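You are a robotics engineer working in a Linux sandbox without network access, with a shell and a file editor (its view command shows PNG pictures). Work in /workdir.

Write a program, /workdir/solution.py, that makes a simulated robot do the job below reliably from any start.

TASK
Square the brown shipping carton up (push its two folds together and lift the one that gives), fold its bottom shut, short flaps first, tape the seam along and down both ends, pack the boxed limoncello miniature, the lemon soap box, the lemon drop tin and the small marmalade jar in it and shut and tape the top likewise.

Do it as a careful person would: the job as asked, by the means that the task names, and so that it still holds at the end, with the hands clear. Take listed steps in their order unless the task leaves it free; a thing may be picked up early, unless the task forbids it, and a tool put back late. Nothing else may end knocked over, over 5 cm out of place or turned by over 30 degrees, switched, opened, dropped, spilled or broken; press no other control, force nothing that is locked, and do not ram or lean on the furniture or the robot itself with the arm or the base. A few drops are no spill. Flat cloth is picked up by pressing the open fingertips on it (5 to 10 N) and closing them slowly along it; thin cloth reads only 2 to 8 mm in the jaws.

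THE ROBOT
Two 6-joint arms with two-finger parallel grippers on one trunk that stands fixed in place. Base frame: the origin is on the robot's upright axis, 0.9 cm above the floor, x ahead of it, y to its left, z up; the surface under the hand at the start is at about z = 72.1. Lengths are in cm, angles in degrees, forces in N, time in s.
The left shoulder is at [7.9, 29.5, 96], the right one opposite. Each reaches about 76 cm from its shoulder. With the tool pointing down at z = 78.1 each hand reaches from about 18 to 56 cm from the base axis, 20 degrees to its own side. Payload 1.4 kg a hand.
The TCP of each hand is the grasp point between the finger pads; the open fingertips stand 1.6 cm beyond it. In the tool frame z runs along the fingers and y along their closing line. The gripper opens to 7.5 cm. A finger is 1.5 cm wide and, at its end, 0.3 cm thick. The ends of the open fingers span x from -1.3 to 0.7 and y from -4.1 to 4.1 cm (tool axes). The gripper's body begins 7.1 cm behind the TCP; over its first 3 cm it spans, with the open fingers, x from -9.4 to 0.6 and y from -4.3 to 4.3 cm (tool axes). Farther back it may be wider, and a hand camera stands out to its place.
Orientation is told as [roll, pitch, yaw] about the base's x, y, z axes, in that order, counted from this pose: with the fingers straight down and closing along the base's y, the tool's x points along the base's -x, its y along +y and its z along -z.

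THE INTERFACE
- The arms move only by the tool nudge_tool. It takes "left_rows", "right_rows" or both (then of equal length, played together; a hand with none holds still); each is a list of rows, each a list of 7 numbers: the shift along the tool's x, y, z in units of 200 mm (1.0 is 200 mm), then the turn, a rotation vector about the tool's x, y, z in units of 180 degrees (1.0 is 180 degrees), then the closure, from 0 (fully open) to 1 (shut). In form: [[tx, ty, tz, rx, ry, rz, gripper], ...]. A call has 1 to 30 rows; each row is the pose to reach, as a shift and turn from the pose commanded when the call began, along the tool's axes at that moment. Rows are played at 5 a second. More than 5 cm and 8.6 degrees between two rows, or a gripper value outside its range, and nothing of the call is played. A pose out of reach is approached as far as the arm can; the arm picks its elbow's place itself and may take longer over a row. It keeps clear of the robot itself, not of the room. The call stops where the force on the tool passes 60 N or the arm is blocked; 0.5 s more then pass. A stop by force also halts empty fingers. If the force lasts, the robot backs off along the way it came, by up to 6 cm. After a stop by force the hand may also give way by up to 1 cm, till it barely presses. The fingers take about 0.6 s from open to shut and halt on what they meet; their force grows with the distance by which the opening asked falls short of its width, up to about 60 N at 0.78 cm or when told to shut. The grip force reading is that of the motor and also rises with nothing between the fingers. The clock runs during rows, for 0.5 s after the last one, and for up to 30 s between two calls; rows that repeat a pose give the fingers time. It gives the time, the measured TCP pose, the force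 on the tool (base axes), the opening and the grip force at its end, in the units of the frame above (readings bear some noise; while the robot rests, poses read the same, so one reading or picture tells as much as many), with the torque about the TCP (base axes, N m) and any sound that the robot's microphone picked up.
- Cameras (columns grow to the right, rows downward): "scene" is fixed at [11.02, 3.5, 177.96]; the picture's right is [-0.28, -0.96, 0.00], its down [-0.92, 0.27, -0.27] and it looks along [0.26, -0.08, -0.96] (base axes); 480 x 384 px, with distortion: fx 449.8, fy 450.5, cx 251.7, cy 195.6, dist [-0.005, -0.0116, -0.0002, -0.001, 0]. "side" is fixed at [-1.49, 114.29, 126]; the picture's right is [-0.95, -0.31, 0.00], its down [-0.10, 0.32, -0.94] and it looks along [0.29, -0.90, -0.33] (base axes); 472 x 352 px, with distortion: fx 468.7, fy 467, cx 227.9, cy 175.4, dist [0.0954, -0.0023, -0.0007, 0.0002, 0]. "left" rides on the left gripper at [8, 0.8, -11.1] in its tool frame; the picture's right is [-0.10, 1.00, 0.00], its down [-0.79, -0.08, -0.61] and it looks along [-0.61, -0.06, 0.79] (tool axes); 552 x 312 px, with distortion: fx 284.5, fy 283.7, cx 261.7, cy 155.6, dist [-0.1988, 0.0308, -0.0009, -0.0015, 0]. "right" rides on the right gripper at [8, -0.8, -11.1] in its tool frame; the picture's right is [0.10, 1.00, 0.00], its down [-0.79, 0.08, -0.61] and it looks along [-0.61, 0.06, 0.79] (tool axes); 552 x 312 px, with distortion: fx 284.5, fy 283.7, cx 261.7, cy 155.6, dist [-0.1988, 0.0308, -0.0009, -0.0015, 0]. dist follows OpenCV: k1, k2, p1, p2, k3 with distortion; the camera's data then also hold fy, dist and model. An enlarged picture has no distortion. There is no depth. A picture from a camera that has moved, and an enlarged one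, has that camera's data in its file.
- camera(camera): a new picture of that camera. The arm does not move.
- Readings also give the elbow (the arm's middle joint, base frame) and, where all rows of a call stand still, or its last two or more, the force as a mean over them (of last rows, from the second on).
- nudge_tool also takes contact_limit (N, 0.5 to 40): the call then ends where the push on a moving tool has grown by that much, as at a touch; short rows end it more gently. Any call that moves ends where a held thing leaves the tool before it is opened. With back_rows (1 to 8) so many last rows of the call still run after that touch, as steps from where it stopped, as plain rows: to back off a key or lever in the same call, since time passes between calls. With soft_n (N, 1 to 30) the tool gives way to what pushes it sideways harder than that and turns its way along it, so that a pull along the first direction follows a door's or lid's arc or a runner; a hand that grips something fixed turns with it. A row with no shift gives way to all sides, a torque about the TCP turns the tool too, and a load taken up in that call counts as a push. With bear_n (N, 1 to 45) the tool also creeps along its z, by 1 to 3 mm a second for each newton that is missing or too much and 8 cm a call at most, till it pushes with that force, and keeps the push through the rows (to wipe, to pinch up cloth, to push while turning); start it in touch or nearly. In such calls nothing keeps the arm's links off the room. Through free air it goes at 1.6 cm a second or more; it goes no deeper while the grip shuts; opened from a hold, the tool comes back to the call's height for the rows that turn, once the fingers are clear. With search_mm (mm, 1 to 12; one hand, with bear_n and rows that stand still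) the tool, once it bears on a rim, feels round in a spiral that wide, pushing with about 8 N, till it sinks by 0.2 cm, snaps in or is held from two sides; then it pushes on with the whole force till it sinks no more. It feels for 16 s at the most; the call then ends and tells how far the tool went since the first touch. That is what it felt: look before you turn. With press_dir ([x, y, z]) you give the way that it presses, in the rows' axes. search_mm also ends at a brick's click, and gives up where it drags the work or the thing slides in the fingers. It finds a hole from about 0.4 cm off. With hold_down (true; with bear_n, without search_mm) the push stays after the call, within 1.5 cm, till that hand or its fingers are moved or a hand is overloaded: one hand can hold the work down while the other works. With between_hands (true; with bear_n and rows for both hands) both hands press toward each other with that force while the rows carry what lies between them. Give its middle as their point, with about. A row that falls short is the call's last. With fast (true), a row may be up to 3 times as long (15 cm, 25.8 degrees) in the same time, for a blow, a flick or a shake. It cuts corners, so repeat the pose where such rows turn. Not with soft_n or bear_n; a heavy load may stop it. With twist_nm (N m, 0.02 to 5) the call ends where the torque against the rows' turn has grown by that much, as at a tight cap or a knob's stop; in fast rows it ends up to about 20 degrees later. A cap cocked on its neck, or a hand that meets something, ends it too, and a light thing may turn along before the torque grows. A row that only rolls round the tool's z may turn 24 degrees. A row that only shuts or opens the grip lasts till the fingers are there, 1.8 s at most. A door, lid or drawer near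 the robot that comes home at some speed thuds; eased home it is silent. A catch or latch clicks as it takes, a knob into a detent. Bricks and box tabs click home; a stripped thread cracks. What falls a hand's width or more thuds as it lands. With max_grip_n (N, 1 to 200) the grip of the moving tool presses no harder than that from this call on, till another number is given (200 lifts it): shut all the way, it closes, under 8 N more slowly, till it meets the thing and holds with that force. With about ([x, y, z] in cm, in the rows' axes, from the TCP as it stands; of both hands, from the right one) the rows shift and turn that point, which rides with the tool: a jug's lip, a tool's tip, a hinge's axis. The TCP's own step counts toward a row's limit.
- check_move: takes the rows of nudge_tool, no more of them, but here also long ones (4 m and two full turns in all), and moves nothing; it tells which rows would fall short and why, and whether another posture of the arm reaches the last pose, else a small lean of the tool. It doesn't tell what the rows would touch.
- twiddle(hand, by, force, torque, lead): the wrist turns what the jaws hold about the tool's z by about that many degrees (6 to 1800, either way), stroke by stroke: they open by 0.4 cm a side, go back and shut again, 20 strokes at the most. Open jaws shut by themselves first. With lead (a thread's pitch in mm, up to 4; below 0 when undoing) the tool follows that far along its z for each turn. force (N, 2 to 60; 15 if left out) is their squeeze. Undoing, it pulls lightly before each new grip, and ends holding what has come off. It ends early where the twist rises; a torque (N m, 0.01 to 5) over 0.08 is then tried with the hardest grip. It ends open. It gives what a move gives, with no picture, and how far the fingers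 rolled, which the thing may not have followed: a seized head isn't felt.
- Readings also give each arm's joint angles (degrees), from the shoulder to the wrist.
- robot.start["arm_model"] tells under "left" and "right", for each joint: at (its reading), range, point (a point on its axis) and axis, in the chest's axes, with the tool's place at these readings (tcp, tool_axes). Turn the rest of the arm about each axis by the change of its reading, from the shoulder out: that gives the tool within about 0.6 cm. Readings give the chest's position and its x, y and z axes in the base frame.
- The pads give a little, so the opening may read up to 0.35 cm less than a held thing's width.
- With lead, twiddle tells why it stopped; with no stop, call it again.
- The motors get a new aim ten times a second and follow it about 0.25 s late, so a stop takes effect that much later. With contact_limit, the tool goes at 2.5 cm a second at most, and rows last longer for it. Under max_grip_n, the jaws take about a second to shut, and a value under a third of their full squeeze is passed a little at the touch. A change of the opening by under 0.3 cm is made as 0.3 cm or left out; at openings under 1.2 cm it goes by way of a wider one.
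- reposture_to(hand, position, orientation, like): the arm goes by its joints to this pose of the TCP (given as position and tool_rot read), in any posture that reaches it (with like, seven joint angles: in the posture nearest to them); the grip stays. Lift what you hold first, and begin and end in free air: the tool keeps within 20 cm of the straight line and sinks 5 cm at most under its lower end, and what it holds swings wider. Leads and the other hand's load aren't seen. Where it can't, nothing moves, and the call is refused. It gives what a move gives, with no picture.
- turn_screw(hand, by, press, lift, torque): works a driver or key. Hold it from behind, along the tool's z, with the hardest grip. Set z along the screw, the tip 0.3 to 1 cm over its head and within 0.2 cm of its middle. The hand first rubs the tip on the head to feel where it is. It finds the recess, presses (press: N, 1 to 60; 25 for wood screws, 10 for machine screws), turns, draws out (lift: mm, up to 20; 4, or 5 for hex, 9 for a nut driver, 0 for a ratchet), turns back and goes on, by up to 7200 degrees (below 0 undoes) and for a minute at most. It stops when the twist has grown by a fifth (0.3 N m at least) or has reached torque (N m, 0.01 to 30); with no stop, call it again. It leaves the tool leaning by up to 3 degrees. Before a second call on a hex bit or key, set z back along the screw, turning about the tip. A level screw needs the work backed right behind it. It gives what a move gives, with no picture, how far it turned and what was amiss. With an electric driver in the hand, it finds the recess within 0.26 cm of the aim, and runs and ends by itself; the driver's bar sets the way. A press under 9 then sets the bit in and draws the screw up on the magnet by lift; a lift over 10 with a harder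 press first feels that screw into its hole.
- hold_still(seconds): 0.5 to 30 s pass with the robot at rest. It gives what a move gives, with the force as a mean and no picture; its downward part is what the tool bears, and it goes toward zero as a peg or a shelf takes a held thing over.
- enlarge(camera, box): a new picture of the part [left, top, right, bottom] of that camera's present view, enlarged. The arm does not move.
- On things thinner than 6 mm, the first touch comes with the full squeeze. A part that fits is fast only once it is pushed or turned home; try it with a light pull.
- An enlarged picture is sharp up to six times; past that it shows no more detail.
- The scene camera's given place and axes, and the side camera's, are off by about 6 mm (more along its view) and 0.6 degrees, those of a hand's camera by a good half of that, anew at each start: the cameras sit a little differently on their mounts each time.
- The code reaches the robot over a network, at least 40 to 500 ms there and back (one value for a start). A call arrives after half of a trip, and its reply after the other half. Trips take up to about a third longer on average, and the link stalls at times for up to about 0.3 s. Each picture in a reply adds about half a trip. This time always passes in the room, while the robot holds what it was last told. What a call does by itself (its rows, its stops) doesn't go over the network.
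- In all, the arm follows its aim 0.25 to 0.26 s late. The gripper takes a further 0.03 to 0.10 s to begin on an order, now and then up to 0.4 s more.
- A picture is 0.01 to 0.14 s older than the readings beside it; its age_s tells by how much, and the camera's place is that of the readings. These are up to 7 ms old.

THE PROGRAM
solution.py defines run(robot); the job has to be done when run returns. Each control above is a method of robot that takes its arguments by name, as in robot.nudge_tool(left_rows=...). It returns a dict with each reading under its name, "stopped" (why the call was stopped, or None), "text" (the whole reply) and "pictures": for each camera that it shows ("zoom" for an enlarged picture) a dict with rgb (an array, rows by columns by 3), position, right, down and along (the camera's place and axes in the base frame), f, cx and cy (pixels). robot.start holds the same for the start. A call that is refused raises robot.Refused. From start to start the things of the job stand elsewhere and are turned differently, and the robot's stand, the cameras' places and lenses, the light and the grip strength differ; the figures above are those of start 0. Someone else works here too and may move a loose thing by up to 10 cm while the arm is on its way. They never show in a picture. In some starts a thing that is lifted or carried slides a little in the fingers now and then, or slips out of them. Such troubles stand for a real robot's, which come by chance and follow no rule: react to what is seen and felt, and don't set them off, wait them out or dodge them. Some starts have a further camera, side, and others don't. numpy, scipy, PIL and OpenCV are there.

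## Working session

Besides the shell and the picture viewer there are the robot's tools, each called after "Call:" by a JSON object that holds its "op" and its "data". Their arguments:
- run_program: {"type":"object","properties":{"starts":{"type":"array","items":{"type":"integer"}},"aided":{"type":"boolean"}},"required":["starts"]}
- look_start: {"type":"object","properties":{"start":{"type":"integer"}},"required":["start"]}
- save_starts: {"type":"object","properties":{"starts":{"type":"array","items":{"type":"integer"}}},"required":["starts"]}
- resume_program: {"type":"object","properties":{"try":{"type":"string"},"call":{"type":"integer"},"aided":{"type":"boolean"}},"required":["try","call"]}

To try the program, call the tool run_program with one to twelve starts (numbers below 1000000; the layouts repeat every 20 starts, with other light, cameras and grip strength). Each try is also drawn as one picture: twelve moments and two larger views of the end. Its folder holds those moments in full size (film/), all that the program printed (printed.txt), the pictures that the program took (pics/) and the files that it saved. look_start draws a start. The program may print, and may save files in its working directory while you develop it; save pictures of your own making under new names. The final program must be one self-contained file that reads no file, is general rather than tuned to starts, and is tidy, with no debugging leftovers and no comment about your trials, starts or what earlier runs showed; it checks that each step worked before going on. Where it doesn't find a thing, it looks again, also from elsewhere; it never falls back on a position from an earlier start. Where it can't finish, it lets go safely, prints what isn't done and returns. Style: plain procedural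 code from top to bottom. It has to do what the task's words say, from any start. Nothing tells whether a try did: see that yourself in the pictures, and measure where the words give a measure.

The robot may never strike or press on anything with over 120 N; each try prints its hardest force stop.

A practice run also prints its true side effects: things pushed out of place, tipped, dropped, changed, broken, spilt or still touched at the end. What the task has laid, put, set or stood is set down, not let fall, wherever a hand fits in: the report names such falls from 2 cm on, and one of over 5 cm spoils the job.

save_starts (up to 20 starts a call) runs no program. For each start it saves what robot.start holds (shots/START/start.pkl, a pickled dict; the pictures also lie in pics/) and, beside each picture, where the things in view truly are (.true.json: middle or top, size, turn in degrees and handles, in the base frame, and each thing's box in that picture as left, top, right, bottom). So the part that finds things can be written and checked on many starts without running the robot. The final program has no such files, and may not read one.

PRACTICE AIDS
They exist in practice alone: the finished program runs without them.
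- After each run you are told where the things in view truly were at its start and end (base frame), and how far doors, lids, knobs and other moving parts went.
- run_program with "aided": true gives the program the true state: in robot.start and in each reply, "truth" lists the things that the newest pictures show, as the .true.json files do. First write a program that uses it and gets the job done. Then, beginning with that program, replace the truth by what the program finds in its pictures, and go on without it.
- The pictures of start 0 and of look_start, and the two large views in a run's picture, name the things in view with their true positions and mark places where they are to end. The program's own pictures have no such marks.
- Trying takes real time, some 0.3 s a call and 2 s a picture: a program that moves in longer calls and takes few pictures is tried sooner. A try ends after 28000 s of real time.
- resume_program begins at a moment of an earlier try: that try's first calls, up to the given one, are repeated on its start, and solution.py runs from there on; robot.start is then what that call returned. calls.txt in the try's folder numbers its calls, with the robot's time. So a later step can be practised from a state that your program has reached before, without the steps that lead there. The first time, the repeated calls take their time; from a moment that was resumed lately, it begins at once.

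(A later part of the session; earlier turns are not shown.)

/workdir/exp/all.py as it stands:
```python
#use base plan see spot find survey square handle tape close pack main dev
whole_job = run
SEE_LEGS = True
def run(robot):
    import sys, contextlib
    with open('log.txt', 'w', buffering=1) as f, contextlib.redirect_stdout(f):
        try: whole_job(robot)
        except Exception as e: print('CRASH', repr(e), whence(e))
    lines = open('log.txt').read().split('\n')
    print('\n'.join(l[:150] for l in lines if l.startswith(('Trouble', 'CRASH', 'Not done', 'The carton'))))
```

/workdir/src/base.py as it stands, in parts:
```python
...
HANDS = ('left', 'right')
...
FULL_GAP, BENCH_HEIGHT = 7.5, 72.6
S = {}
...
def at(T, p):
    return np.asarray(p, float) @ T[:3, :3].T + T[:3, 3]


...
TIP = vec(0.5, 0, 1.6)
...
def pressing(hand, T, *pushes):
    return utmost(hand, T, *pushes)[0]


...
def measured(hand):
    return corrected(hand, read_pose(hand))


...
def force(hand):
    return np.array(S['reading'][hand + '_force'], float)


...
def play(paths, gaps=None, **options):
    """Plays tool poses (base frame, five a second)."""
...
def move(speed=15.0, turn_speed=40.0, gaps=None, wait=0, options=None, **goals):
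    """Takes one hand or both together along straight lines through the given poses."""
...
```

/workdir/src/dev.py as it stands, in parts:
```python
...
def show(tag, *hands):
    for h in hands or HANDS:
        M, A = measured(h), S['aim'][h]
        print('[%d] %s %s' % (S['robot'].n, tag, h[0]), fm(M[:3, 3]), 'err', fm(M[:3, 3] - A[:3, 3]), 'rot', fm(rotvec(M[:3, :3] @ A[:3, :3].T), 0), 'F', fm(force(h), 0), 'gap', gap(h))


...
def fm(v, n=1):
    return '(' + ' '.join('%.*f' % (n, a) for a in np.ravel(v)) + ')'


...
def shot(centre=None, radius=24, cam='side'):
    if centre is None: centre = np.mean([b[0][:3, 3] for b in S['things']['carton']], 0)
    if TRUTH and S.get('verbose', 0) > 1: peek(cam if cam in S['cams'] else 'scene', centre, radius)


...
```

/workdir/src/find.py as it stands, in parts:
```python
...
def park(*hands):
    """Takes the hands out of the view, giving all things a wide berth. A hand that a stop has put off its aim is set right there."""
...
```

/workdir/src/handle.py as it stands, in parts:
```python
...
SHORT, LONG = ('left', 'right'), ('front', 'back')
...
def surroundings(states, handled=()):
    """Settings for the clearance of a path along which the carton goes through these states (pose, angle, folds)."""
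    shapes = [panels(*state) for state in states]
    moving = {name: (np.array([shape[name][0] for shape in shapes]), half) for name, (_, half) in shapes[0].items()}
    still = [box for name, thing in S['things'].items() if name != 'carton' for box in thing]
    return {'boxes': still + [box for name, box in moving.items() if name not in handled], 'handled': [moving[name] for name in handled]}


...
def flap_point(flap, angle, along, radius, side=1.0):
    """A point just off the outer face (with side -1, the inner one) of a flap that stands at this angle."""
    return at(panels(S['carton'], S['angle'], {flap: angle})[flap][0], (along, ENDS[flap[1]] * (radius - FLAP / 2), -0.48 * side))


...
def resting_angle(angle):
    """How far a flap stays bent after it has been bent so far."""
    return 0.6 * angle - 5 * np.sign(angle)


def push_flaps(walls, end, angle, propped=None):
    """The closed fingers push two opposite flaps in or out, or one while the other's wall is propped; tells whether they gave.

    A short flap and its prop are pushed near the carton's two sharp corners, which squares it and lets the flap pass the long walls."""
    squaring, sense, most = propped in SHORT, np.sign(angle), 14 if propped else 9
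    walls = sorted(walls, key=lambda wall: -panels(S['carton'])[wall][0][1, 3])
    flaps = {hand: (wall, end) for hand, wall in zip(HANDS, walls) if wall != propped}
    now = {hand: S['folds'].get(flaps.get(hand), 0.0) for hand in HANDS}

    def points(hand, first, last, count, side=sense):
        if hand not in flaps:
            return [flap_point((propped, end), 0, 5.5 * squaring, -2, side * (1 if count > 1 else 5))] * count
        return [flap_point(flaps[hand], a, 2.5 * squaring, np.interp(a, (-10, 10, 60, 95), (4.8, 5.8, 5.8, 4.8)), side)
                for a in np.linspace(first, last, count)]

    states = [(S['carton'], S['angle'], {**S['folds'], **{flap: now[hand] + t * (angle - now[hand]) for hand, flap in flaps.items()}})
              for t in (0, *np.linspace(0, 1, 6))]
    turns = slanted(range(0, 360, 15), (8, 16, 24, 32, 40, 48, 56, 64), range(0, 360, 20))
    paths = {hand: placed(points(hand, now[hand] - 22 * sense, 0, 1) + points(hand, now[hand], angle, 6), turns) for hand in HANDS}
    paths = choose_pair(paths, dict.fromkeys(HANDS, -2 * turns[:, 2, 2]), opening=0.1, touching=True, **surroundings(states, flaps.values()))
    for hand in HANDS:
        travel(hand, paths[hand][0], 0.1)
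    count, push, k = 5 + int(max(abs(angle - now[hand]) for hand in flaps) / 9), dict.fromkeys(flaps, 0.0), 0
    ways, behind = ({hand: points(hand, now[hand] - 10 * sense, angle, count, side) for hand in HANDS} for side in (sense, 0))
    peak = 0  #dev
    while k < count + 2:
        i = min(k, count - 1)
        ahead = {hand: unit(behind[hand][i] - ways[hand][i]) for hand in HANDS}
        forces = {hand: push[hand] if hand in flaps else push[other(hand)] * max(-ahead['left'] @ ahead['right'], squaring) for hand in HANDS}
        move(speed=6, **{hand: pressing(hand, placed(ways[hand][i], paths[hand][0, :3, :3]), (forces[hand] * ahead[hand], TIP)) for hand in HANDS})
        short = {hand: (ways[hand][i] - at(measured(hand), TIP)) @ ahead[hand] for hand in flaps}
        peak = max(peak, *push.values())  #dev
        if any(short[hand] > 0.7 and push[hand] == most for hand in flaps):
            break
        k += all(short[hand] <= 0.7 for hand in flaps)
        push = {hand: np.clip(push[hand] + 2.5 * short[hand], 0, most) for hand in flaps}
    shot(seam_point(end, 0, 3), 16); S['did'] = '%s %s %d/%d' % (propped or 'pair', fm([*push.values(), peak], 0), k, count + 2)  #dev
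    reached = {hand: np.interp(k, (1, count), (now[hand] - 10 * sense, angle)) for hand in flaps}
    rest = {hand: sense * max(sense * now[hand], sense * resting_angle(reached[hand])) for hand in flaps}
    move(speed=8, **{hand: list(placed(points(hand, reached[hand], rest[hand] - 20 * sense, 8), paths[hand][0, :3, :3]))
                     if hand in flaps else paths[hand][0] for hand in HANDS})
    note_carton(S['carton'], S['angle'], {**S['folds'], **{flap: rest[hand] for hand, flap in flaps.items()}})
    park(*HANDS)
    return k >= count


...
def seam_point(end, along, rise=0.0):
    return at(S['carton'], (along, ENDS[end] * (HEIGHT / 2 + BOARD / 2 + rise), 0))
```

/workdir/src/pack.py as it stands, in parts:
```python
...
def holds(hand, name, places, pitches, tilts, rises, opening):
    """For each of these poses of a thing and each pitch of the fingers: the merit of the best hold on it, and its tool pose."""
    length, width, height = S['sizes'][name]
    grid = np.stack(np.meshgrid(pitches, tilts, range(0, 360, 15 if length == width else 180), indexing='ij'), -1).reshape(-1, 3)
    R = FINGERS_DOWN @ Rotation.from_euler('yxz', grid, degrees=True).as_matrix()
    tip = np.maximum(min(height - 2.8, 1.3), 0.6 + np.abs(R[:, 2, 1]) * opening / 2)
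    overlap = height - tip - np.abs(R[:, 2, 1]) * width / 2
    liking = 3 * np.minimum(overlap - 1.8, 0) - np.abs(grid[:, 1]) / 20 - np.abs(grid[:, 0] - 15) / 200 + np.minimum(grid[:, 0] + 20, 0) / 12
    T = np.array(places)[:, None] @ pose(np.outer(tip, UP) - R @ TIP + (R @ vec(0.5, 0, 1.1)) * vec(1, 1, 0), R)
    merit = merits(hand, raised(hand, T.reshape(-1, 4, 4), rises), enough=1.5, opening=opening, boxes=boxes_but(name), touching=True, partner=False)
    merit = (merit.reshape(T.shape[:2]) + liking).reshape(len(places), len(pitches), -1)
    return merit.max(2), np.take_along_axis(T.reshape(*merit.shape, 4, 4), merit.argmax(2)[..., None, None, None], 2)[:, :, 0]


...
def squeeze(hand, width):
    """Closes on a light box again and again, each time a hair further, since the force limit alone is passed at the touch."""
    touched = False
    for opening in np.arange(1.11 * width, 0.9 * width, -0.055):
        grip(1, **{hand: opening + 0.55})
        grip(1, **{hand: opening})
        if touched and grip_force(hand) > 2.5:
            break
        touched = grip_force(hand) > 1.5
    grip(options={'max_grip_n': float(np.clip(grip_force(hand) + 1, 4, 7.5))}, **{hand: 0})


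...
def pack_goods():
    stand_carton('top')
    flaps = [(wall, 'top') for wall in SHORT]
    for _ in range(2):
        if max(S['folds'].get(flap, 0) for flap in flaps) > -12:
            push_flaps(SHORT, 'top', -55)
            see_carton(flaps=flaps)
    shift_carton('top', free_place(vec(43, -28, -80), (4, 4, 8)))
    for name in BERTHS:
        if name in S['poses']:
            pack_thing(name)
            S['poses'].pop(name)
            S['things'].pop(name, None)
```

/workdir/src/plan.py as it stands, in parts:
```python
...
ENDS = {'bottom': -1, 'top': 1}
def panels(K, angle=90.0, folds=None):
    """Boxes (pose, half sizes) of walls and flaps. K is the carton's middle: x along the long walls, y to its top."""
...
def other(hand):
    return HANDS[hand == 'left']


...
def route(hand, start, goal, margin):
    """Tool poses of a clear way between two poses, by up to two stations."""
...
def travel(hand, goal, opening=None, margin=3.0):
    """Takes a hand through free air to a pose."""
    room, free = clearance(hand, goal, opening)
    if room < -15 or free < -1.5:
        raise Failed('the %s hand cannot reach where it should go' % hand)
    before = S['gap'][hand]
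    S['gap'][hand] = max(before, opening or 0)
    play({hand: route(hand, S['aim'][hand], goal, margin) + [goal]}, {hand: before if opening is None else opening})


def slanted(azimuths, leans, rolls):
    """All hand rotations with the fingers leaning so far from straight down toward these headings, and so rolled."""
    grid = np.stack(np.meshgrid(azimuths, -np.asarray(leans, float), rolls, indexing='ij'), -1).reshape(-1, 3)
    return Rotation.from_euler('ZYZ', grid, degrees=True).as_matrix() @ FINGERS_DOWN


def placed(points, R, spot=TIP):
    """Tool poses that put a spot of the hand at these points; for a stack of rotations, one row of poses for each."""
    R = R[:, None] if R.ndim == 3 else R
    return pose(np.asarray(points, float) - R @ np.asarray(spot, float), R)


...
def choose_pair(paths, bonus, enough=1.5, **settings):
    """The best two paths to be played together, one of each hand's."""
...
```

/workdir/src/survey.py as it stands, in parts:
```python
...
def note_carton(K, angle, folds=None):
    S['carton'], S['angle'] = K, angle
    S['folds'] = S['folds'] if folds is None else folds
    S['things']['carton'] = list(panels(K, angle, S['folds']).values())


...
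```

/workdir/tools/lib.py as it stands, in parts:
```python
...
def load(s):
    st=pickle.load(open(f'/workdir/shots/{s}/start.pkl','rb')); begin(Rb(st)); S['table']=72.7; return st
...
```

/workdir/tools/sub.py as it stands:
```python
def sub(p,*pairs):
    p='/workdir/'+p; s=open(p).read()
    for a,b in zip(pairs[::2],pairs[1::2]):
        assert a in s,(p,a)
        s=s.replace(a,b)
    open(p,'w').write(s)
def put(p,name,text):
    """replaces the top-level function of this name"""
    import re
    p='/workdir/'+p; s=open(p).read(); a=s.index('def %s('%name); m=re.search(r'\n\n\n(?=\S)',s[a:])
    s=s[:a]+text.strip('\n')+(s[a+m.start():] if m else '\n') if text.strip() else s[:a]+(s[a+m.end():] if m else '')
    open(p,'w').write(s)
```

```bash
cd /workdir && cat tools/sub.py && cat > /tmp/e1.py <<'EOF'
import sys; sys.path.insert(0,'tools')
from sub import sub, put
put('src/handle.py','push_flaps','''def push_flaps(walls, end, angle, propped=None):
    """The closed fingers push two opposite flaps in or out, or one while the other's wall is propped; tells whether they gave.

    A short flap and its prop are pushed near the carton's two sharp corners, which squares it and lets the flap pass the long walls."""
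    squaring, sense, most = propped in SHORT, np.sign(angle), 14 if propped else 9
    walls = dict(zip(HANDS, sorted(walls, key=lambda wall: -panels(S['carton'])[wall][0][1, 3])))
    flaps = {hand: (wall, end) for hand, wall in walls.items() if wall != propped}
    now = {hand: S['folds'].get(flaps.get(hand), 0.0) for hand in HANDS}

    def points(hand, first, last, count):
        if hand not in flaps:
            return [flap_point((propped, end), 0, 5.5 * squaring, -2, sense * (1 if count > 1 else 5))] * count
        return [flap_point(flaps[hand], a, 2.5 * squaring, np.interp(a, (-10, 10, 60, 95), (4.8, 5.8, 5.8, 4.8)), sense)
                for a in np.linspace(first, last, count)]

    def directions(hand, done):
        """The way through the flap and the way along it to its edge."""
        flap = walls[hand], end
        F = panels(S['carton'], S['angle'], {flap: (hand in flaps) * np.interp(done, (0, 1), (now[hand] - 10 * sense, angle))})[flap][0]
        return np.array([sense * F[:3, 2], ENDS[end] * F[:3, 1]])

    states = [(S['carton'], S['angle'], {**S['folds'], **{flap: now[hand] + t * (angle - now[hand]) for hand, flap in flaps.items()}})
              for t in (0, *np.linspace(0, 1, 6))]
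    turns = slanted(range(0, 360, 15), (8, 16, 24, 32, 40, 48, 56, 64), range(0, 360, 20))
    paths = {hand: placed(points(hand, now[hand] - 22 * sense, 0, 1) + points(hand, now[hand], angle, 6), turns) for hand in HANDS}
    liking = {hand: -2 * turns[:, 2, 2] - 3 * np.clip(turns[:, :, 0] @ directions(hand, 0.2)[0] - 0.2, 0, 0.3) for hand in HANDS}
    paths = choose_pair(paths, liking, opening=0.1, touching=True, **surroundings(states, flaps.values()))
    for hand in HANDS:
        travel(hand, paths[hand][0], 0.1)
    count, push, k = 5 + int(max(abs(angle - now[hand]) for hand in flaps) / 9), dict.fromkeys(flaps, np.zeros(2)), 0
    ways = {hand: points(hand, now[hand] - 10 * sense, angle, count) for hand in HANDS}
    peak = np.zeros(2)  #dev
    for _ in range(5 * count):
        i = min(k, count - 1)
        frames = {hand: directions(hand, i / (count - 1)) for hand in HANDS}
        forces = {hand: push[hand] @ frames[hand] for hand in flaps}
        for hand in walls.keys() - flaps:
            forces[hand] = frames[hand][0] * max(-forces[other(hand)] @ frames[hand][0], squaring * push[other(hand)][0])
        move(speed=6, **{hand: pressing(hand, placed(ways[hand][i], paths[hand][0, :3, :3]), (forces[hand], TIP)) for hand in HANDS})
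        short = {hand: frames[hand] @ (ways[hand][i] - at(measured(hand), TIP)) for hand in flaps}
        peak = np.max([peak, *np.abs(list(push.values()))], 0)  #dev
        k += all(short[hand][0] <= 0.7 and (abs(short[hand][1]) < 1.2 or abs(push[hand][1]) == 6) for hand in flaps)
        if k == count + 2 or any(short[hand][0] > 0.7 and push[hand][0] == most for hand in flaps):
            break
        for hand, (behind, low) in short.items():
            push[hand] = np.clip(push[hand] * (1, 0.9) + (2.5 * behind, 2 * (low - np.clip(low, -0.4, 0.4))), (0, -6), (most, 6))
    shot(seam_point(end, 0, 3), 16); S['did'] = '%s %s %d/%d' % (propped or 'pair', fm([*np.ravel(list(push.values())), *peak], 0), k, count + 2)  #dev
    reached = {hand: np.interp(k, (1, count), (now[hand] - 10 * sense, angle)) for hand in flaps}
    rest = {hand: sense * max(sense * now[hand], sense * resting_angle(reached[hand])) for hand in flaps}
    move(speed=8, **{hand: list(placed(points(hand, reached[hand], rest[hand] - 20 * sense, 8), paths[hand][0, :3, :3]))
                     if hand in flaps else paths[hand][0] for hand in HANDS})
    note_carton(S['carton'], S['angle'], {**S['folds'], **{flap: rest[hand] for hand, flap in flaps.items()}})
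    park(*HANDS)
    return k >= count
''')
sub('src/pack.py',"""    liking = 3 * np.minimum(overlap - 1.8, 0) - np.abs(grid[:, 1]) / 20 - np.abs(grid[:, 0] - 15) / 200 + np.minimum(grid[:, 0] + 20, 0) / 12
""","""    liking = 3 * np.minimum(overlap - 1.8, 0) - np.abs(grid[:, 0] - 15) / 200 + np.minimum(grid[:, 0] + 20, 0) / 12
    liking -= (grid[:, 1] / 10) ** 2 if opening == FULL_GAP else np.abs(grid[:, 1]) / 20
""","""    for opening in np.arange(1.11 * width, 0.9 * width, -0.055):""","""    for opening in np.arange(1.11 * width + 3.2 * abs(measured(hand)[2, 1]), 0.9 * width, -0.055):""")
sub('src/plan.py',"""    play({hand: route(hand, S['aim'][hand], goal, margin) + [goal]}, {hand: before if opening is None else opening})
""","""    way = route(hand, S['aim'][hand], goal, margin) + [goal]
    if S['held'][hand] is None:
        play({hand: way}, {hand: before if opening is None else opening})
    else:
        move(speed=10, turn_speed=24, **{hand: way})
""")
EOF
python3 /tmp/e1.py; grep -n "travel(" src/*.py | grep -v "def "; grep -n "force(" src/*.py | grep -v grip_force; sed -n 1,226p src/dev.py
```

```text
def sub(p,*pairs):
    p='/workdir/'+p; s=open(p).read()
    for a,b in zip(pairs[::2],pairs[1::2]):
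        assert a in s,(p,a)
        s=s.replace(a,b)
    open(p,'w').write(s)
def put(p,name,text):
    """replaces the top-level function of this name"""
    import re
    p='/workdir/'+p; s=open(p).read(); a=s.index('def %s('%name); m=re.search(r'\n\n\n(?=\S)',s[a:])
    s=s[:a]+text.strip('\n')+(s[a+m.start():] if m else '\n') if text.strip() else s[:a]+(s[a+m.end():] if m else '')
    open(p,'w').write(s)
src/dev.py:174:    travel(hand, T[np.argmax(m)], 7.5); cv2.imwrite('leg_%04d.png' % S['robot'].n, look(hand)['rgb'][:, :, ::-1])
src/find.py:44:    travel(hand, T, FULL_GAP)
src/find.py:96:            travel(hand, T, margin=6)
src/handle.py:150:    travel(hand, path[0], opening)
src/handle.py:174:        travel(hand, paths[hand][0], 0.1)
src/handle.py:214:        travel(hand, paths[hand][0], 0.1)
src/handle.py:275:    travel(hand, path[0], FLAP_GAP)
src/handle.py:306:    travel('left', way[0], 0.1)
src/handle.py:350:        travel(hand, paths[hand][0], 0.1)
src/handle.py:394:    travel(hand, path[0], FULL_GAP)
src/pack.py:73:    travel(hand, way[0])
src/pack.py:95:    travel(hand, eased(hand, shifted(start, 4 * UP) @ pose((0, 0, -4))), FULL_GAP)
src/pack.py:139:    travel(hand, path[0], 0.1)
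src/square.py:79:        travel(hand, eased(hand, shifted(paths[hand][0], 4 * UP)), 0.1)
src/square.py:110:    travel('left', eased('left', shifted(stop, 4 * UP - 1.5 * along)), 0.1)
src/square.py:112:    travel('right', eased('right', shifted(start, 4 * UP)), 0.1)
src/square.py:149:    travel('left', pin @ pose((0, 0, -5)), 0.1)
src/square.py:151:    travel('right', shifted(way[0], 2 * C[:3, 0]), 0.1)
src/tape.py:26:    travel('right', path[0], 6)
src/tape.py:75:        travel('right', shifted(G, 7 * UP) @ GUN_GRIP, 7)
src/tape.py:162:    travel('left', eased('left', shifted(T, 9 * UP)), FULL_GAP)
src/tape.py:176:    travel('left', eased('left', shifted(T, 3 * UP)), 0.1)
src/base.py:302:def force(hand):
src/dev.py:33:        print('[%d] %s %s' % (S['robot'].n, tag, h[0]), fm(M[:3, 3]), 'err', fm(M[:3, 3] - A[:3, 3]), 'rot', fm(rotvec(M[:3, :3] @ A[:3, :3].T), 0), 'F', fm(force(h), 0), 'gap', gap(h))
src/dev.py:153:    print(tag, hand[0], fm(at(inv(C) @ measured(hand), spot), 2 if tag else 1) + fm(force(hand), 0), end=end)
src/square.py:120:        if S.get('verbose', 0) > 1: print('%d,%d,%d %.0f/%.0f d%.1f:%.1f' % (angle, left, right, -force('left') @ along, force('right') @ along, tip_distance(), true_carton()[1]), end=' | ')  #dev
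# ---------------------------------------------------------------- development aids
import pickle, time, os
np.set_printoptions(precision=2, suppress=True, linewidth=200)
TRUTH = {}


class Spy:
    def __init__(self, robot):
        self.r = robot; self.start = robot.start; self.Refused = robot.Refused; self.n = 0; self.log = []
        self.keep(robot.start)
    def keep(self, reply):
        for t in reply.get('truth') or []:
            TRUTH[t['name'].replace('brown shipping ', '')] = dict(t, call=self.n)
    def __getattr__(self, name):
        def call(**k):
            self.n += 1
            reply = getattr(self.r, name)(**k)
            self.keep(reply)
            if 'left_position' in reply and 'aim' in S:
                self.log.append((self.n, {k: v for k, v in reply.items() if k not in ('pictures', 'text')}, dict(S['aim'])))
                if len(self.log) % 5 == 0 or 'out of reach' in reply['text']: pickle.dump(self.log, open('log.pkl', 'wb'))
            if name == 'check_move' and (falls_short(reply) or not S.get('checked')): S['checked'] = 1; print('   check', reply['text'][:300].replace('\n', ' | '))
            if name in ('nudge_tool', 'hold_still', 'reposture_to'):
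                extra = [l for l in reply['text'].split('\n') if not l.startswith(('stops so far', 'clock', 'left_', 'right_', 'chest', 'left joints', 'right joints', 'heard: rip'))]
                if extra: print('   [%d]' % self.n, ' | '.join(extra))
            return reply
        return call


def show(tag, *hands):
    for h in hands or HANDS:
        M, A = measured(h), S['aim'][h]
        print('[%d] %s %s' % (S['robot'].n, tag, h[0]), fm(M[:3, 3]), 'err', fm(M[:3, 3] - A[:3, 3]), 'rot', fm(rotvec(M[:3, :3] @ A[:3, :3].T), 0), 'F', fm(force(h), 0), 'gap', gap(h))


def raw_project(c, P):
    d = np.asarray(P, float) - c['position']
    z = d @ c['along']
    return vec(c['cx'] + c['f'] * (d @ c['right']) / z, c['cy'] + c['f'] * (d @ c['down']) / z), z


def peek(cam, centre, radius):
    c = S['cams'][cam]
    (u, v), z = raw_project(c, centre)
    h, w = c['shape']
    a = min(c['f'] * radius / z, w / 2); b = a * h / w
    u = np.clip(u, a, w - a); v = np.clip(v, b, h - b)
    return S['robot'].enlarge(camera=cam, box=[int(u - a), int(v - b), int(u + a), int(v + b)])['pictures']['zoom']


def tstate(tag='', gun=False):
    n = S['robot'].n
    out = []
    for k, t in TRUTH.items():
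        if t['call'] != n: continue
        if k == 'carton' or (gun and k == 'blue tape gun'): out.append('%s %s yaw %g tilt %s' % (k, fm(t['centre']), t.get('yaw'), t.get('tilt')))
        elif 'now' in t and abs(t['now']) > 1.0 and k not in ('carton back wall',): out.append('%s=%g' % (''.join(w[0] if i else w[:2] for i, w in enumerate(k.split()[1:3])), t['now']))
    print('[%d] %s truth:' % (n, tag), '; '.join(out))


def checkpoint(name):
    note(S['robot'].hold_still(seconds=0.5))
    pickle.dump(({k: v for k, v in S.items() if k not in ('robot', 'whole')}, TRUTH, S['robot'].n), open('ck_%s.pkl' % name, 'wb'))
    print('CHECKPOINT', name, 'call', S['robot'].n, 'clock', S['reading']['clock'])


def dev_begin(robot, state=None):
    spy = Spy(robot)
    if state and robot.start['clock'] > 0:
        import base64, zlib
        s, t, n = min((pickle.loads(zlib.decompress(base64.b64decode(x))) for x in state), key=lambda c: abs(c[0]['reading']['clock'] - robot.start['clock']))
        S.clear(); S.update(s); TRUTH.update(t); spy.n = n; S['robot'] = spy; S.setdefault('taped', None)
        note(robot.start)
    else:
        begin(spy)
        S['cams'] = {k: dict({a: b for a, b in p.items() if a != 'rgb'}, shape=p['rgb'].shape[:2]) for k, p in robot.start['pictures'].items()}
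    S['verbose'] = 1; S['legs'] = SEE_LEGS
    return spy


def carton0():
    t = TRUTH['carton']
    return pose([t['centre'][0], t['centre'][1], t['foot_top_z'][0]], rot(UP, t['yaw']))


def tip(p, R, off=(0, 0, 1.6)):
    return pose(np.asarray(p, float) - R @ np.asarray(off, float), R)


def chk(hand, Ts):
    r = [solve_arm(hand, T) for T in (Ts if isinstance(Ts, list) else [Ts])]
    k = int(np.argmin([a[1] for a in r]))
    if r[k][1] < 3: print('!! reach', hand, k, r[k][0], round(r[k][1], 1))
    return Ts


def fm(v, n=1):
    return '(' + ' '.join('%.*f' % (n, a) for a in np.ravel(v)) + ')'


def lean(d, t):
    return unit(d) * math.sin(math.radians(t)) - UP * math.cos(math.radians(t))





def gun0():
    t = TRUTH['blue tape gun']
    return pose([t['centre'][0], t['centre'][1], t['foot_top_z'][0]], rot(UP, t['yaw'])) @ pose((3.8, 0.93, 0))


def true_carton(tag=None):
    """(K, angle, folds) from the newest truth."""
    if not TRUTH: return
    n = max(t['call'] for k, t in TRUTH.items() if k.startswith('carton ') and 'now' in t)
    seen = {k: t for k, t in TRUTH.items() if t['call'] == n and k.startswith('carton') and 'centre' in t and 'leaflet' not in k}
    folds = {tuple(k.split()[1:3]): t['now'] for k, t in TRUTH.items() if k.endswith('flap')}
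    key = lambda k: 'front' if k == 'carton' else k.split()[1] if k.endswith('wall') else tuple(k.split()[1:3])
    def res(x):
        P = panels(pose(x[:3], from_rotvec(x[3:6])), x[6], folds); r = []
        for k, t in seen.items():
            r += list(P[key(k)][0][:3, 3] - t['centre'])
            if k.endswith('flap'): r += list(8 * (P[key(k)][0][:3, 0] * ENDS[key(k)[1]] - t['axis']))
            if k.endswith('wall'): r += [x[6] - (180 - t['now'] if 'back' in k else t['now'])]
        return np.array(r)
    c = np.mean([t['centre'] for t in seen.values()], 0); best = None
    for R in Rotation.create_group('O'):
        s = optimize.least_squares(res, np.r_[c, np.degrees(R.as_rotvec()), 60], max_nfev=40)
        if best is None or s.cost < best.cost: best = s
        if best.cost < 0.3: break
    x = best.x; K = pose(x[:3], from_rotvec(x[3:6]))
    if 'carton' not in S: S['things']['carton'] = list(panels(K, x[6], folds).values())
    if tag is not None:
        print('[%d] %s carton' % (S['robot'].n, tag), fm(x[:3]), 'e az %.0f z %.2f' % (heading(K[:3, 0]), K[2, 0]), 'fz %.2f nz %.2f' % (K[2, 1], K[2, 2]), 'ang %.1f' % x[6], 'cost %.2f' % best.cost if best.cost > .3 else '',
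              ' '.join('%s%s=%.0f' % (key(k)[0][0], key(k)[1][0], t['now']) for k, t in seen.items() if k.endswith('flap') and abs(t['now']) > 1))
    return K, x[6], folds


def shot(centre=None, radius=24, cam='side'):
    if centre is None: centre = np.mean([b[0][:3, 3] for b in S['things']['carton']], 0)
    if TRUTH and S.get('verbose', 0) > 1: peek(cam if cam in S['cams'] else 'scene', centre, radius)


def true_things():
    S['table'] = TRUTH['carton']['foot_top_z'][0] if 'carton' in TRUTH else TRUTH['carton left wall']['centre'][2] - 0.8
    for k, t in TRUTH.items():
        if 'size' in t and 'centre' in t and k != 'carton': S['things'][k] = [(pose(t['centre'], rot(UP, t['yaw'])), np.array(t['size']) / 2)]
    S['verbose'] = True


def dbg(tag, hand, spot=TIP, C=np.eye(4), end='\n'):
    print(tag, hand[0], fm(at(inv(C) @ measured(hand), spot), 2 if tag else 1) + fm(force(hand), 0), end=end)


def dbg_choice(hand, path, settings):
    if S.get('verbose', 0) > 2:
        room, free = clearance(hand, path, **settings)
        print('   choose', hand[0], 'free %.1f@%d room %.0f' % (free.min(), free.argmin(), room.min()), 'z', fm(path[-1, :3, 2], 2), 'q', fm(solve_arm(hand, path[-1])[0], 0))


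def fl():
    return ' '.join('%s%s=%.0f' % (k.split()[1][0], k.split()[2][0], t['now']) for k, t in sorted(TRUTH.items()) if k.endswith('flap') and abs(t['now']) > 2 and t['call'] >= S['robot'].n - 1)


def inspect(hand, target, normal, far=(18, 30)):
    q = np.random.default_rng(0).uniform((-60, -30, 25, -80, 10, -110), (85, 90, 160, 80, 170, 110), (400000, 6))
    T = tool_pose(hand, q)
    sight = target - T[:, :3, 3] - T[:, :3, :3] @ vec(8, 0, -11.1)
    d = np.linalg.norm(sight, axis=1)
    good = ((T[:, :3, :3] @ unit((-0.42, 0, 0.9)) * sight).sum(1) > 0.985 * d) & (d > far[0]) & (d < far[1])
    T, m = T[good], -(sight @ normal / d)[good]
    m[clearance(hand, T)[1] < 3.5] = -9
    travel(hand, T[np.argmax(m)], 7.5); cv2.imwrite('leg_%04d.png' % S['robot'].n, look(hand)['rgb'][:, :, ::-1])


def limit(hand, T, opening, boxes):
    _, m, r = arm_balls(hand, T, opening, S["held"][hand])
    d = {k: box_distance(m, b) - r for k, b in boxes.items()}
    return ' '.join('%s:%d=%.1f' % (k if isinstance(k, str) else k[0] + k[1][0].upper(), d[k].argmin() - PALM, d[k].min()) for k in sorted(d, key=lambda k: d[k].min())[:3])


TRUE_NAME = {'limoncello': 'boxed limoncello miniature', 'soap box': 'lemon soap box', 'tin': 'lemon drop tin', 'jar': 'small marmalade jar'}


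def true_good(name, say=False):
    if not TRUTH: return
    t = TRUTH[TRUE_NAME[name]]
    G = pose(vec(*t['centre'][:2], t['foot_top_z'][0]) + S.get('bias', 0), rot(UP, t['yaw']))
    if say: print('   true', name, fm(G[:3, 3]), 'in carton', fm(at(inv(S['carton']), G[:3, 3])), 'tilt', t['tilt'], 'age', S['robot'].n - t['call'])
    return G


def slim(view):
    return {k: (v.astype(np.uint8) if k == 'rgb' else v) for k, v in view.items() if k not in ('warmth', 'light')}


def keep_sight(views, *args):
    pickle.dump(([slim(v) for v in views], args, {k: v for k, v in S.items() if k not in ('robot', 'whole', 'reading')}, TRUTH, S['robot'].n), open('sight_%04d.pkl' % S['robot'].n, 'wb'))


def keep_close(view, name, before, score, G):
    pickle.dump((slim(view), name, before, TRUTH, S['table']), open('close_%04d.pkl' % S['robot'].n, 'wb'))
    print('   close', name, '%.2f' % score, fm(G[:2, 3] - before[:2, 3]), '%.0f' % apart(G, before)[1])


def dbg_sight(flaps, share, wide):
    import sys
    line = '[%d] %s: %s a%.0f %s sh%.2f%s' % (S['robot'].n, S.pop('did', sys._getframe(2).f_code.co_name), fm(carton_place(), 0), S['angle'], fm([S['folds'][f] for f in flaps], 0) if flaps else '', share, ' WIDE%d' % wide * int(wide > 0))
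    if TRUTH:
        K, angle, folds = true_carton(); S.setdefault('bias', S['carton'][:3, 3] - K[:3, 3]); d, a = apart(shifted(K, S['bias']), S['carton'])
        line += ' | a%.0f %s' % (angle, ' '.join('%s%s=%.0f' % (f[0][0], f[1][0], v) for f, v in sorted(folds.items()) if f in flaps or abs(v - S['folds'].get(f, 0)) > 3)) + (' OFF %.1f %.0f' % (d, a)) * int(d > 1 or a > 3)
    print(line)


def whence(e):
    import traceback
    return '   FAILED [%d] ' % S['robot'].n + ' < '.join('%s:%d' % (f.name, f.lineno) for f in traceback.extract_tb(e.__traceback__)[:0:-1])


def look_at_legs(end):
    if not S.get('legs'): return
    for hand, s in (('left', -1), ('right', 1)):
        try:
            inspect(hand, seam_point(end, s * 11, -3), s * S['carton'][:3, 0], (15, 30)); park(hand)
        except Failed: pass
```

```bash
cd /workdir && cat > /tmp/e2.py <<'EOF'
import sys; sys.path.insert(0,'tools')
from sub import sub, put
put('src/base.py','force','')
sub('src/dev.py',"def show(tag, *hands):","def force(hand):\n    return np.array(S['reading'][hand + '_force'], float)\n\n\ndef show(tag, *hands):")
EOF
python3 /tmp/e2.py; python3 tools/build.py final; wc solution.py; python3 tools/build.py exp/all.py; cat tools/dryall.sh; time bash tools/dryall.sh
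```

```text
  2301  15613 115936 solution.py
cd /workdir; (V=1 python3 tools/dry.py 0 1 2 3 4 5 6 7 8 9 > /tmp/d1.txt 2>&1 & V=1 python3 tools/dry.py 10 11 12 13 14 15 16 17 18 19 > /tmp/d2.txt 2>&1; wait); cat /tmp/d1.txt /tmp/d2.txt | grep -E 'hold|^[0-9]+ [0-9]+s' | awk '/hold /{for(i=1;i<=NF;i++) if($i=="hold") printf "%s/%s/%s ", $(i+1),$(i+3),$(i+5); next}{print}' | cut -c1-220
2.9/0.83/11.9 2.5/1.00/8.2 2.9/0.85/12.6 2.9/1.00/7.8 0 26s 661 lay_carton.r(-0.1,12) 
2.9/0.82/11.9 2.7/0.95/8.1 3.0/0.70/14.3 2.7/1.00/9.3 1 23s 647 lay_carton.r(0.1,5) bend_over.r(0.8,4) 
2.9/0.82/12.1 2.7/0.95/8.0 3.0/0.71/14.3 2.9/1.00/9.3 2 26s 671 lay_carton.r(0.1,7) 
2.9/0.83/11.8 2.5/1.00/8.3 2.9/0.83/13.1 2.7/0.96/8.2 3 25s 702 bend.r(0.7,5) lay_carton.r(-0.1,11) bend_over.r(1.7,7) 
2.9/0.83/11.8 2.5/1.00/8.3 2.9/0.84/12.8 2.8/1.00/7.7 4 26s 707 bend.r(0.7,5) lay_carton.r(-0.1,10) 
2.9/0.83/11.9 2.5/1.00/8.3 2.9/0.84/12.9 2.8/1.00/8.1 5 27s 688 bend.r(0.7,7) lay_carton.r(-0.1,11) 
2.9/0.84/11.8 2.6/1.00/8.1 2.9/0.82/13.3 2.7/0.92/8.3 6 23s 697 lay_carton.r(0.3,5) 
2.9/0.83/11.7 2.7/0.98/7.6 2.9/0.84/12.6 2.8/1.00/7.6 7 26s 713 bend.r(0.7,6) lay_carton.r(-0.1,9) 
2.9/0.83/11.9 2.5/1.00/8.3 2.9/0.84/12.8 2.8/1.00/8.1 8 27s 710 bend.r(0.7,6) lay_carton.r(-0.1,11) 
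2.9/0.84/11.8 2.6/1.00/8.1 2.9/0.85/12.7 2.9/1.00/8.2 9 24s 674 lay_carton.r(-0.0,12) 
2.9/0.83/11.9 2.6/0.99/7.5 2.9/0.84/12.8 2.8/1.00/7.7 10 25s 708 bend.r(0.7,6) lay_carton.r(0.1,3) bend_over.r(1.7,6) 
2.9/0.83/11.8 2.5/1.00/8.3 11 20s 417 bend.r(0.7,6) lay_carton.r(-0.1,11) shove.l(0.8,4) FAILED Failed('the soap box cannot be packed')pack_thing:182 < pack_goods:195
2.8/0.68/13.9 2.1/0.77/9.2 2.8/0.84/12.8 2.9/1.00/9.3 12 20s 614 plan_carry.r(2.1,4) bend.r(-0.5,21) swing_gun.r(7.1,3) lay_carton.r(-1.0,6) bend_over.r(0.3,6) swing_gun.r(7.1,3) 
3.0/0.69/13.7 2.4/0.91/8.2 2.8/0.84/12.8 2.9/1.00/9.8 13 24s 625 plan_carry.r(2.1,5) lay_carton.r(-0.5,6) 
2.9/0.84/11.7 2.5/1.00/8.1 2.9/0.83/12.9 2.8/1.00/8.1 14 25s 704 lay_carton.r(-0.0,11) 
2.9/0.83/11.9 2.6/0.99/7.5 2.9/0.84/12.9 2.8/1.00/7.7 15 27s 727 lay_carton.r(0.1,4) 
2.9/0.83/11.9 2.6/1.00/8.3 2.9/0.82/13.2 2.7/0.92/8.3 16 24s 698 lay_carton.r(0.1,5) bend_over.r(1.7,7) 
2.9/0.83/11.9 2.5/1.00/8.2 2.9/0.84/12.9 2.8/1.00/7.7 17 30s 728 lay_carton.r(-0.1,12) 
2.9/0.83/11.9 2.6/1.00/7.8 3.0/0.72/14.1 2.9/1.00/9.8 18 24s 623 lay_carton.r(0.2,4) 
2.9/0.83/11.9 2.5/1.00/8.3 2.9/0.84/12.8 2.8/1.00/7.7 19 25s 690 bend.r(0.7,7) lay_carton.r(-0.1,11) 
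real	4m15.161s
user	7m52.616s
sys	0m20.483s
```

```bash
cd /workdir && P=1 V=1 python3 tools/dry.py 11 2>&1 | grep -nE "take|shove|grip " | head -50; ls shots/11/pics; cat tools/sim.py | head -80
```

```text
5:   gun grip 2.2
11:   limoncello right take -4.0 put -9.1 pitch -48
12:   limoncello left take 0.4 put 2.0 pitch -12
13:   limoncello right take -2.5 put -2.9 pitch -54
14:lim.l(1.6 2.1 p-12 t-10)    grip 3.80/5 gap 0.00    limoncello right take 1.9 put -0.0 pitch -12
15:lim.r(2.0 0.9 p-12 t-0)    grip 3.80/5 gap 0.00    true limoncello (59.7 12.4 73.5) in carton (-36.9 -4.4 -23.5) tilt 0 age 345
16:   soap box right take -403.0 put 0.6 pitch 24
17:   soap box left take -403.2 put 2.0 pitch 12
18:   soap box right take -403.0 put 1.8 pitch 30
19:   shove soap box left -2.2 (2.6 0.7) 70
20:   soap box right take -403.6 put 0.6 pitch 18
21:   soap box left take -2.0 put -0.8 pitch -48
22:   soap box right take -403.6 put 2.0 pitch 18
23:   shove soap box left -2.2 (2.5 3.1) 0
24:   soap box right take -403.9 put 0.6 pitch 18
25:   soap box left take -3.6 put -3.8 pitch -54
26:   soap box right take -403.9 put 2.0 pitch 18
27:   shove soap box left -2.9 (0.5 1.1) 29
28:   soap box right take -403.5 put 0.6 pitch 24
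29:   soap box left take -3.7 put -3.8 pitch -54
30:   soap box right take -403.5 put 1.8 pitch 30
31:   shove soap box left -2.5 (0.7 3.9) 0
32:   soap box right take -403.7 put 0.6 pitch 24
33:   soap box left take -3.7 put -3.8 pitch -54
34:   soap box right take -403.7 put 1.8 pitch 30
35:   shove soap box left -1.0 (1.1 5.9) 1
36:   soap box right take -404.0 put 0.6 pitch 24
37:   soap box left take -2.2 put -3.8 pitch -54
38:   soap box right take -404.0 put 1.8 pitch 30
39:   shove soap box left -1.3 (0.5 2.5) 0
40:   soap box right take -404.2 put 0.6 pitch 24
41:   soap box left take -2.6 put -3.8 pitch -54
42:   soap box right take -404.1 put 1.8 pitch 30
43:   shove soap box left -1.3 (-0.8 -3.9) 0
44:   soap box right take -404.0 put 0.6 pitch 24
45:   soap box left take -2.2 put -3.8 pitch -54
46:   soap box right take -403.9 put 1.8 pitch 30
47:   shove soap box left -1.1 (0.5 2.4) 0
48:11 21s 417 bend.r(0.7,6) lay_carton.r(-0.1,11) shove.l(0.8,4) FAILED Failed('the soap box cannot be packed')pack_thing:182 < pack_goods:195
000_left.json
000_left.png
000_left.true.json
000_right.json
000_right.png
000_right.true.json
000_scene.json
000_scene.png
000_scene.true.json
000_side.json
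000_side.png
000_side.true.json
"""stand-in world for planning tests: exec after lib.py"""
import inspect as _i
LOG=[]
def _who():
    f=sys._getframe(2)
    while f.f_code.co_name in('choose','choose_pair','best_hand','<dictcomp>','<listcomp>'): f=f.f_back
    return f.f_code.co_name
def dbg_choice(hand,path,settings):
    room,free=clearance(hand,path,**settings); CAND.append((_who(),hand,free.min(),room.min(),path[0]))
CAND=[]
_travel=travel
def travel(hand,goal,*a,**kw):
    c=[(sum(apart(goal,x[4]))-0.01*min(x[2],x[3]/6),x) for x in CAND if x[1]==hand]
    if c and min(k for k,x in c)<20:
        LOG.append(min(c,key=lambda k:k[0])[1][:4]); CAND[:]=[x for x in CAND if x[1]!=hand and x[0] in('push_flaps','lay_carton','bend_over')]
    _travel(hand,goal,*a,**kw)
class Ideal:
    def __init__(s,st): s.start=st; s.n=0
    def __getattr__(s,n):
        def c(**k):
            s.n+=1; r=dict(s.start); r['text']='clock'; r['heard']='rip'+' snap'*(sys._getframe(3).f_locals.get('tilt',0)>0)
            for h in HANDS:
                T=S['sent'][h]; r[h+'_position']=list(T[:3,3]); r[h+'_tool_rot']=list(Rotation.from_matrix(T[:3,:3]@FINGERS_DOWN).as_euler('xyz',degrees=True)); r[h+'_finger_gap']=S['gap'][h]
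            return r
        return c
def nothing(*a,**k): return ''
shot=true_carton=checkpoint=fl=dbg=look=nothing
def see_carton(*a,**k): return S['carton']
def see_flat_carton(*a,**k): park(*HANDS)
def seek(name,*a,**k): return S['poses'][name]
def world(s,things=True):
    V,T,L=survey_of(s); S['robot']=Ideal(S['robot'].start); TRUTH.clear(); TRUTH.update(T); z=S['table']=L['ctr'][2]; LOG.clear()
    F,(yaw,d)=pickle.load(open(f'/workdir/tools/sv{s}.pkl','rb')); S['edge']=toward(yaw),d
    S['sizes']=dict(GOODS)
    if things:
        for n in GOODS: note_thing(n,true_good(n))
        for n in ('leaflet','board'): note_thing(n,F[n])
        note_thing('gun',gun0() if 'blue tape gun' in TRUTH else F['gun'])
    note_carton(*opened(pose(L['ctr'],rot(UP,L['yaw'])),2)); park(*HANDS)
def top_view(extra=()):
    im=np.full(MAP.shape[:2]+(3,),255,np.uint8); n,d=S['edge']; t=np.cross(UP,n); cv2.line(im,mp(d*n+100*t),mp(d*n-100*t),(255,0,255),1)
    for y in (30,-30): cv2.circle(im,mp((6,y)),105,(0,200,0),1)
    for b in boxes_but('carton')+[PLATE]: cv2.polylines(im,[cv2.convexHull(np.array([mp(p) for p in at(b[0],CUBE*b[1])]))],True,(0,0,0),1)
    for pts,c in extra: cv2.polylines(im,[cv2.convexHull(np.array([mp(p) for p in pts]))],True,c,1)
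    return im
def tape_shows(e): return True
_n=[0]
def rips_heard(): _n[0]+=9; return _n[0]
look_at_legs=nothing
check_loads=nothing
def grip_force(h): return 5
_roller_now=roller_now
def roller_now():
    f=sys._getframe(1)
    return at(f.f_locals['G'],ROLLER) if f.f_code.co_name=='roll' else _roller_now()
glance_at=nothing
```

View /workdir/shots/11/pics/000_scene.png

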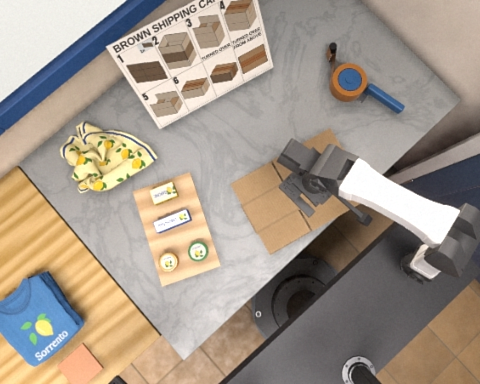

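```bash
cd /workdir && python3 -c "
import json
for t in json.load(open('shots/11/pics/000_scene.true.json')):
    if 'carton ' not in t['name']: print(t['name'], t.get('centre'), t.get('size'), t.get('yaw'))
" 2>/dev/null || head -c 1500 shots/11/pics/000_scene.true.json
```

```text
{"time_s": 0.0, "things": [{"name": "brown shipping carton", "centre": [42.8, -16.1, 72.9], "size": [22.0, 10.1, 0.4], "yaw": -102.0, "tilt": 0, "foot_top_z": [72.7, 73.0]}, {"name": "boxed limoncello miniature", "centre": [59.7, 12.4, 75.3], "size": [10.7, 3.5, 3.5], "yaw": 71.0, "tilt": 0, "foot_top_z": [73.5, 77.0], "box": [153, 209, 192, 233]}, {"name": "brown shipping carton inside", "top": [38.4, -15.2, 80.5], "size": [20.8, 13.8], "yaw": -102.0}, {"name": "lemon soap box", "centre": [68.0, 9.0, 74.9], "size": [7.4, 4.7, 2.8], "yaw": 71.0, "tilt": 0, "foot_top_z": [73.5, 76.3], "box": [149, 182, 179, 206]}, {"name": "lemon drop tin", "centre": [47.7, 12.3, 75.0], "size": [5.9, 5.9, 3.0], "yaw": 68.0, "tilt": 0, "foot_top_z": [73.5, 76.5], "box": [188, 242, 208, 261]}, {"name": "small marmalade jar", "centre": [51.1, 20.7, 75.5], "size": [5.5, 5.5, 4.1], "yaw": 68.0, "tilt": 0, "foot_top_z": [73.5, 77.6], "box": [158, 252, 179, 271]}, {"name": "brown shipping carton back bottom flap", "centre": [31.0, -29.0, 73.8], "handles": [[27.4, -31.8, 73.8]], "moves": "turns", "axis": [-0.21, -0.98, 0.0], "pivot": [34.7, -29.7, 73.8], "now": 0.0, "shut_open": [90.0, 0.0], "box": [300, 195, 360, 231]}, {"name": "brown shipping carton front bottom flap", "centre": [34.1, -14.3, 72.9], "handles": [[31.9, -10.2, 72.9]], "moves": "turns", "axis": [0.21, 0.98, 0.0], "pivot": [37.8, -15.1, 72.9], "now": 0.0, "shut_open": [90.0, 0.0], "box": [270, 210, 312, 255]}, {"name": "brown shipping 
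```

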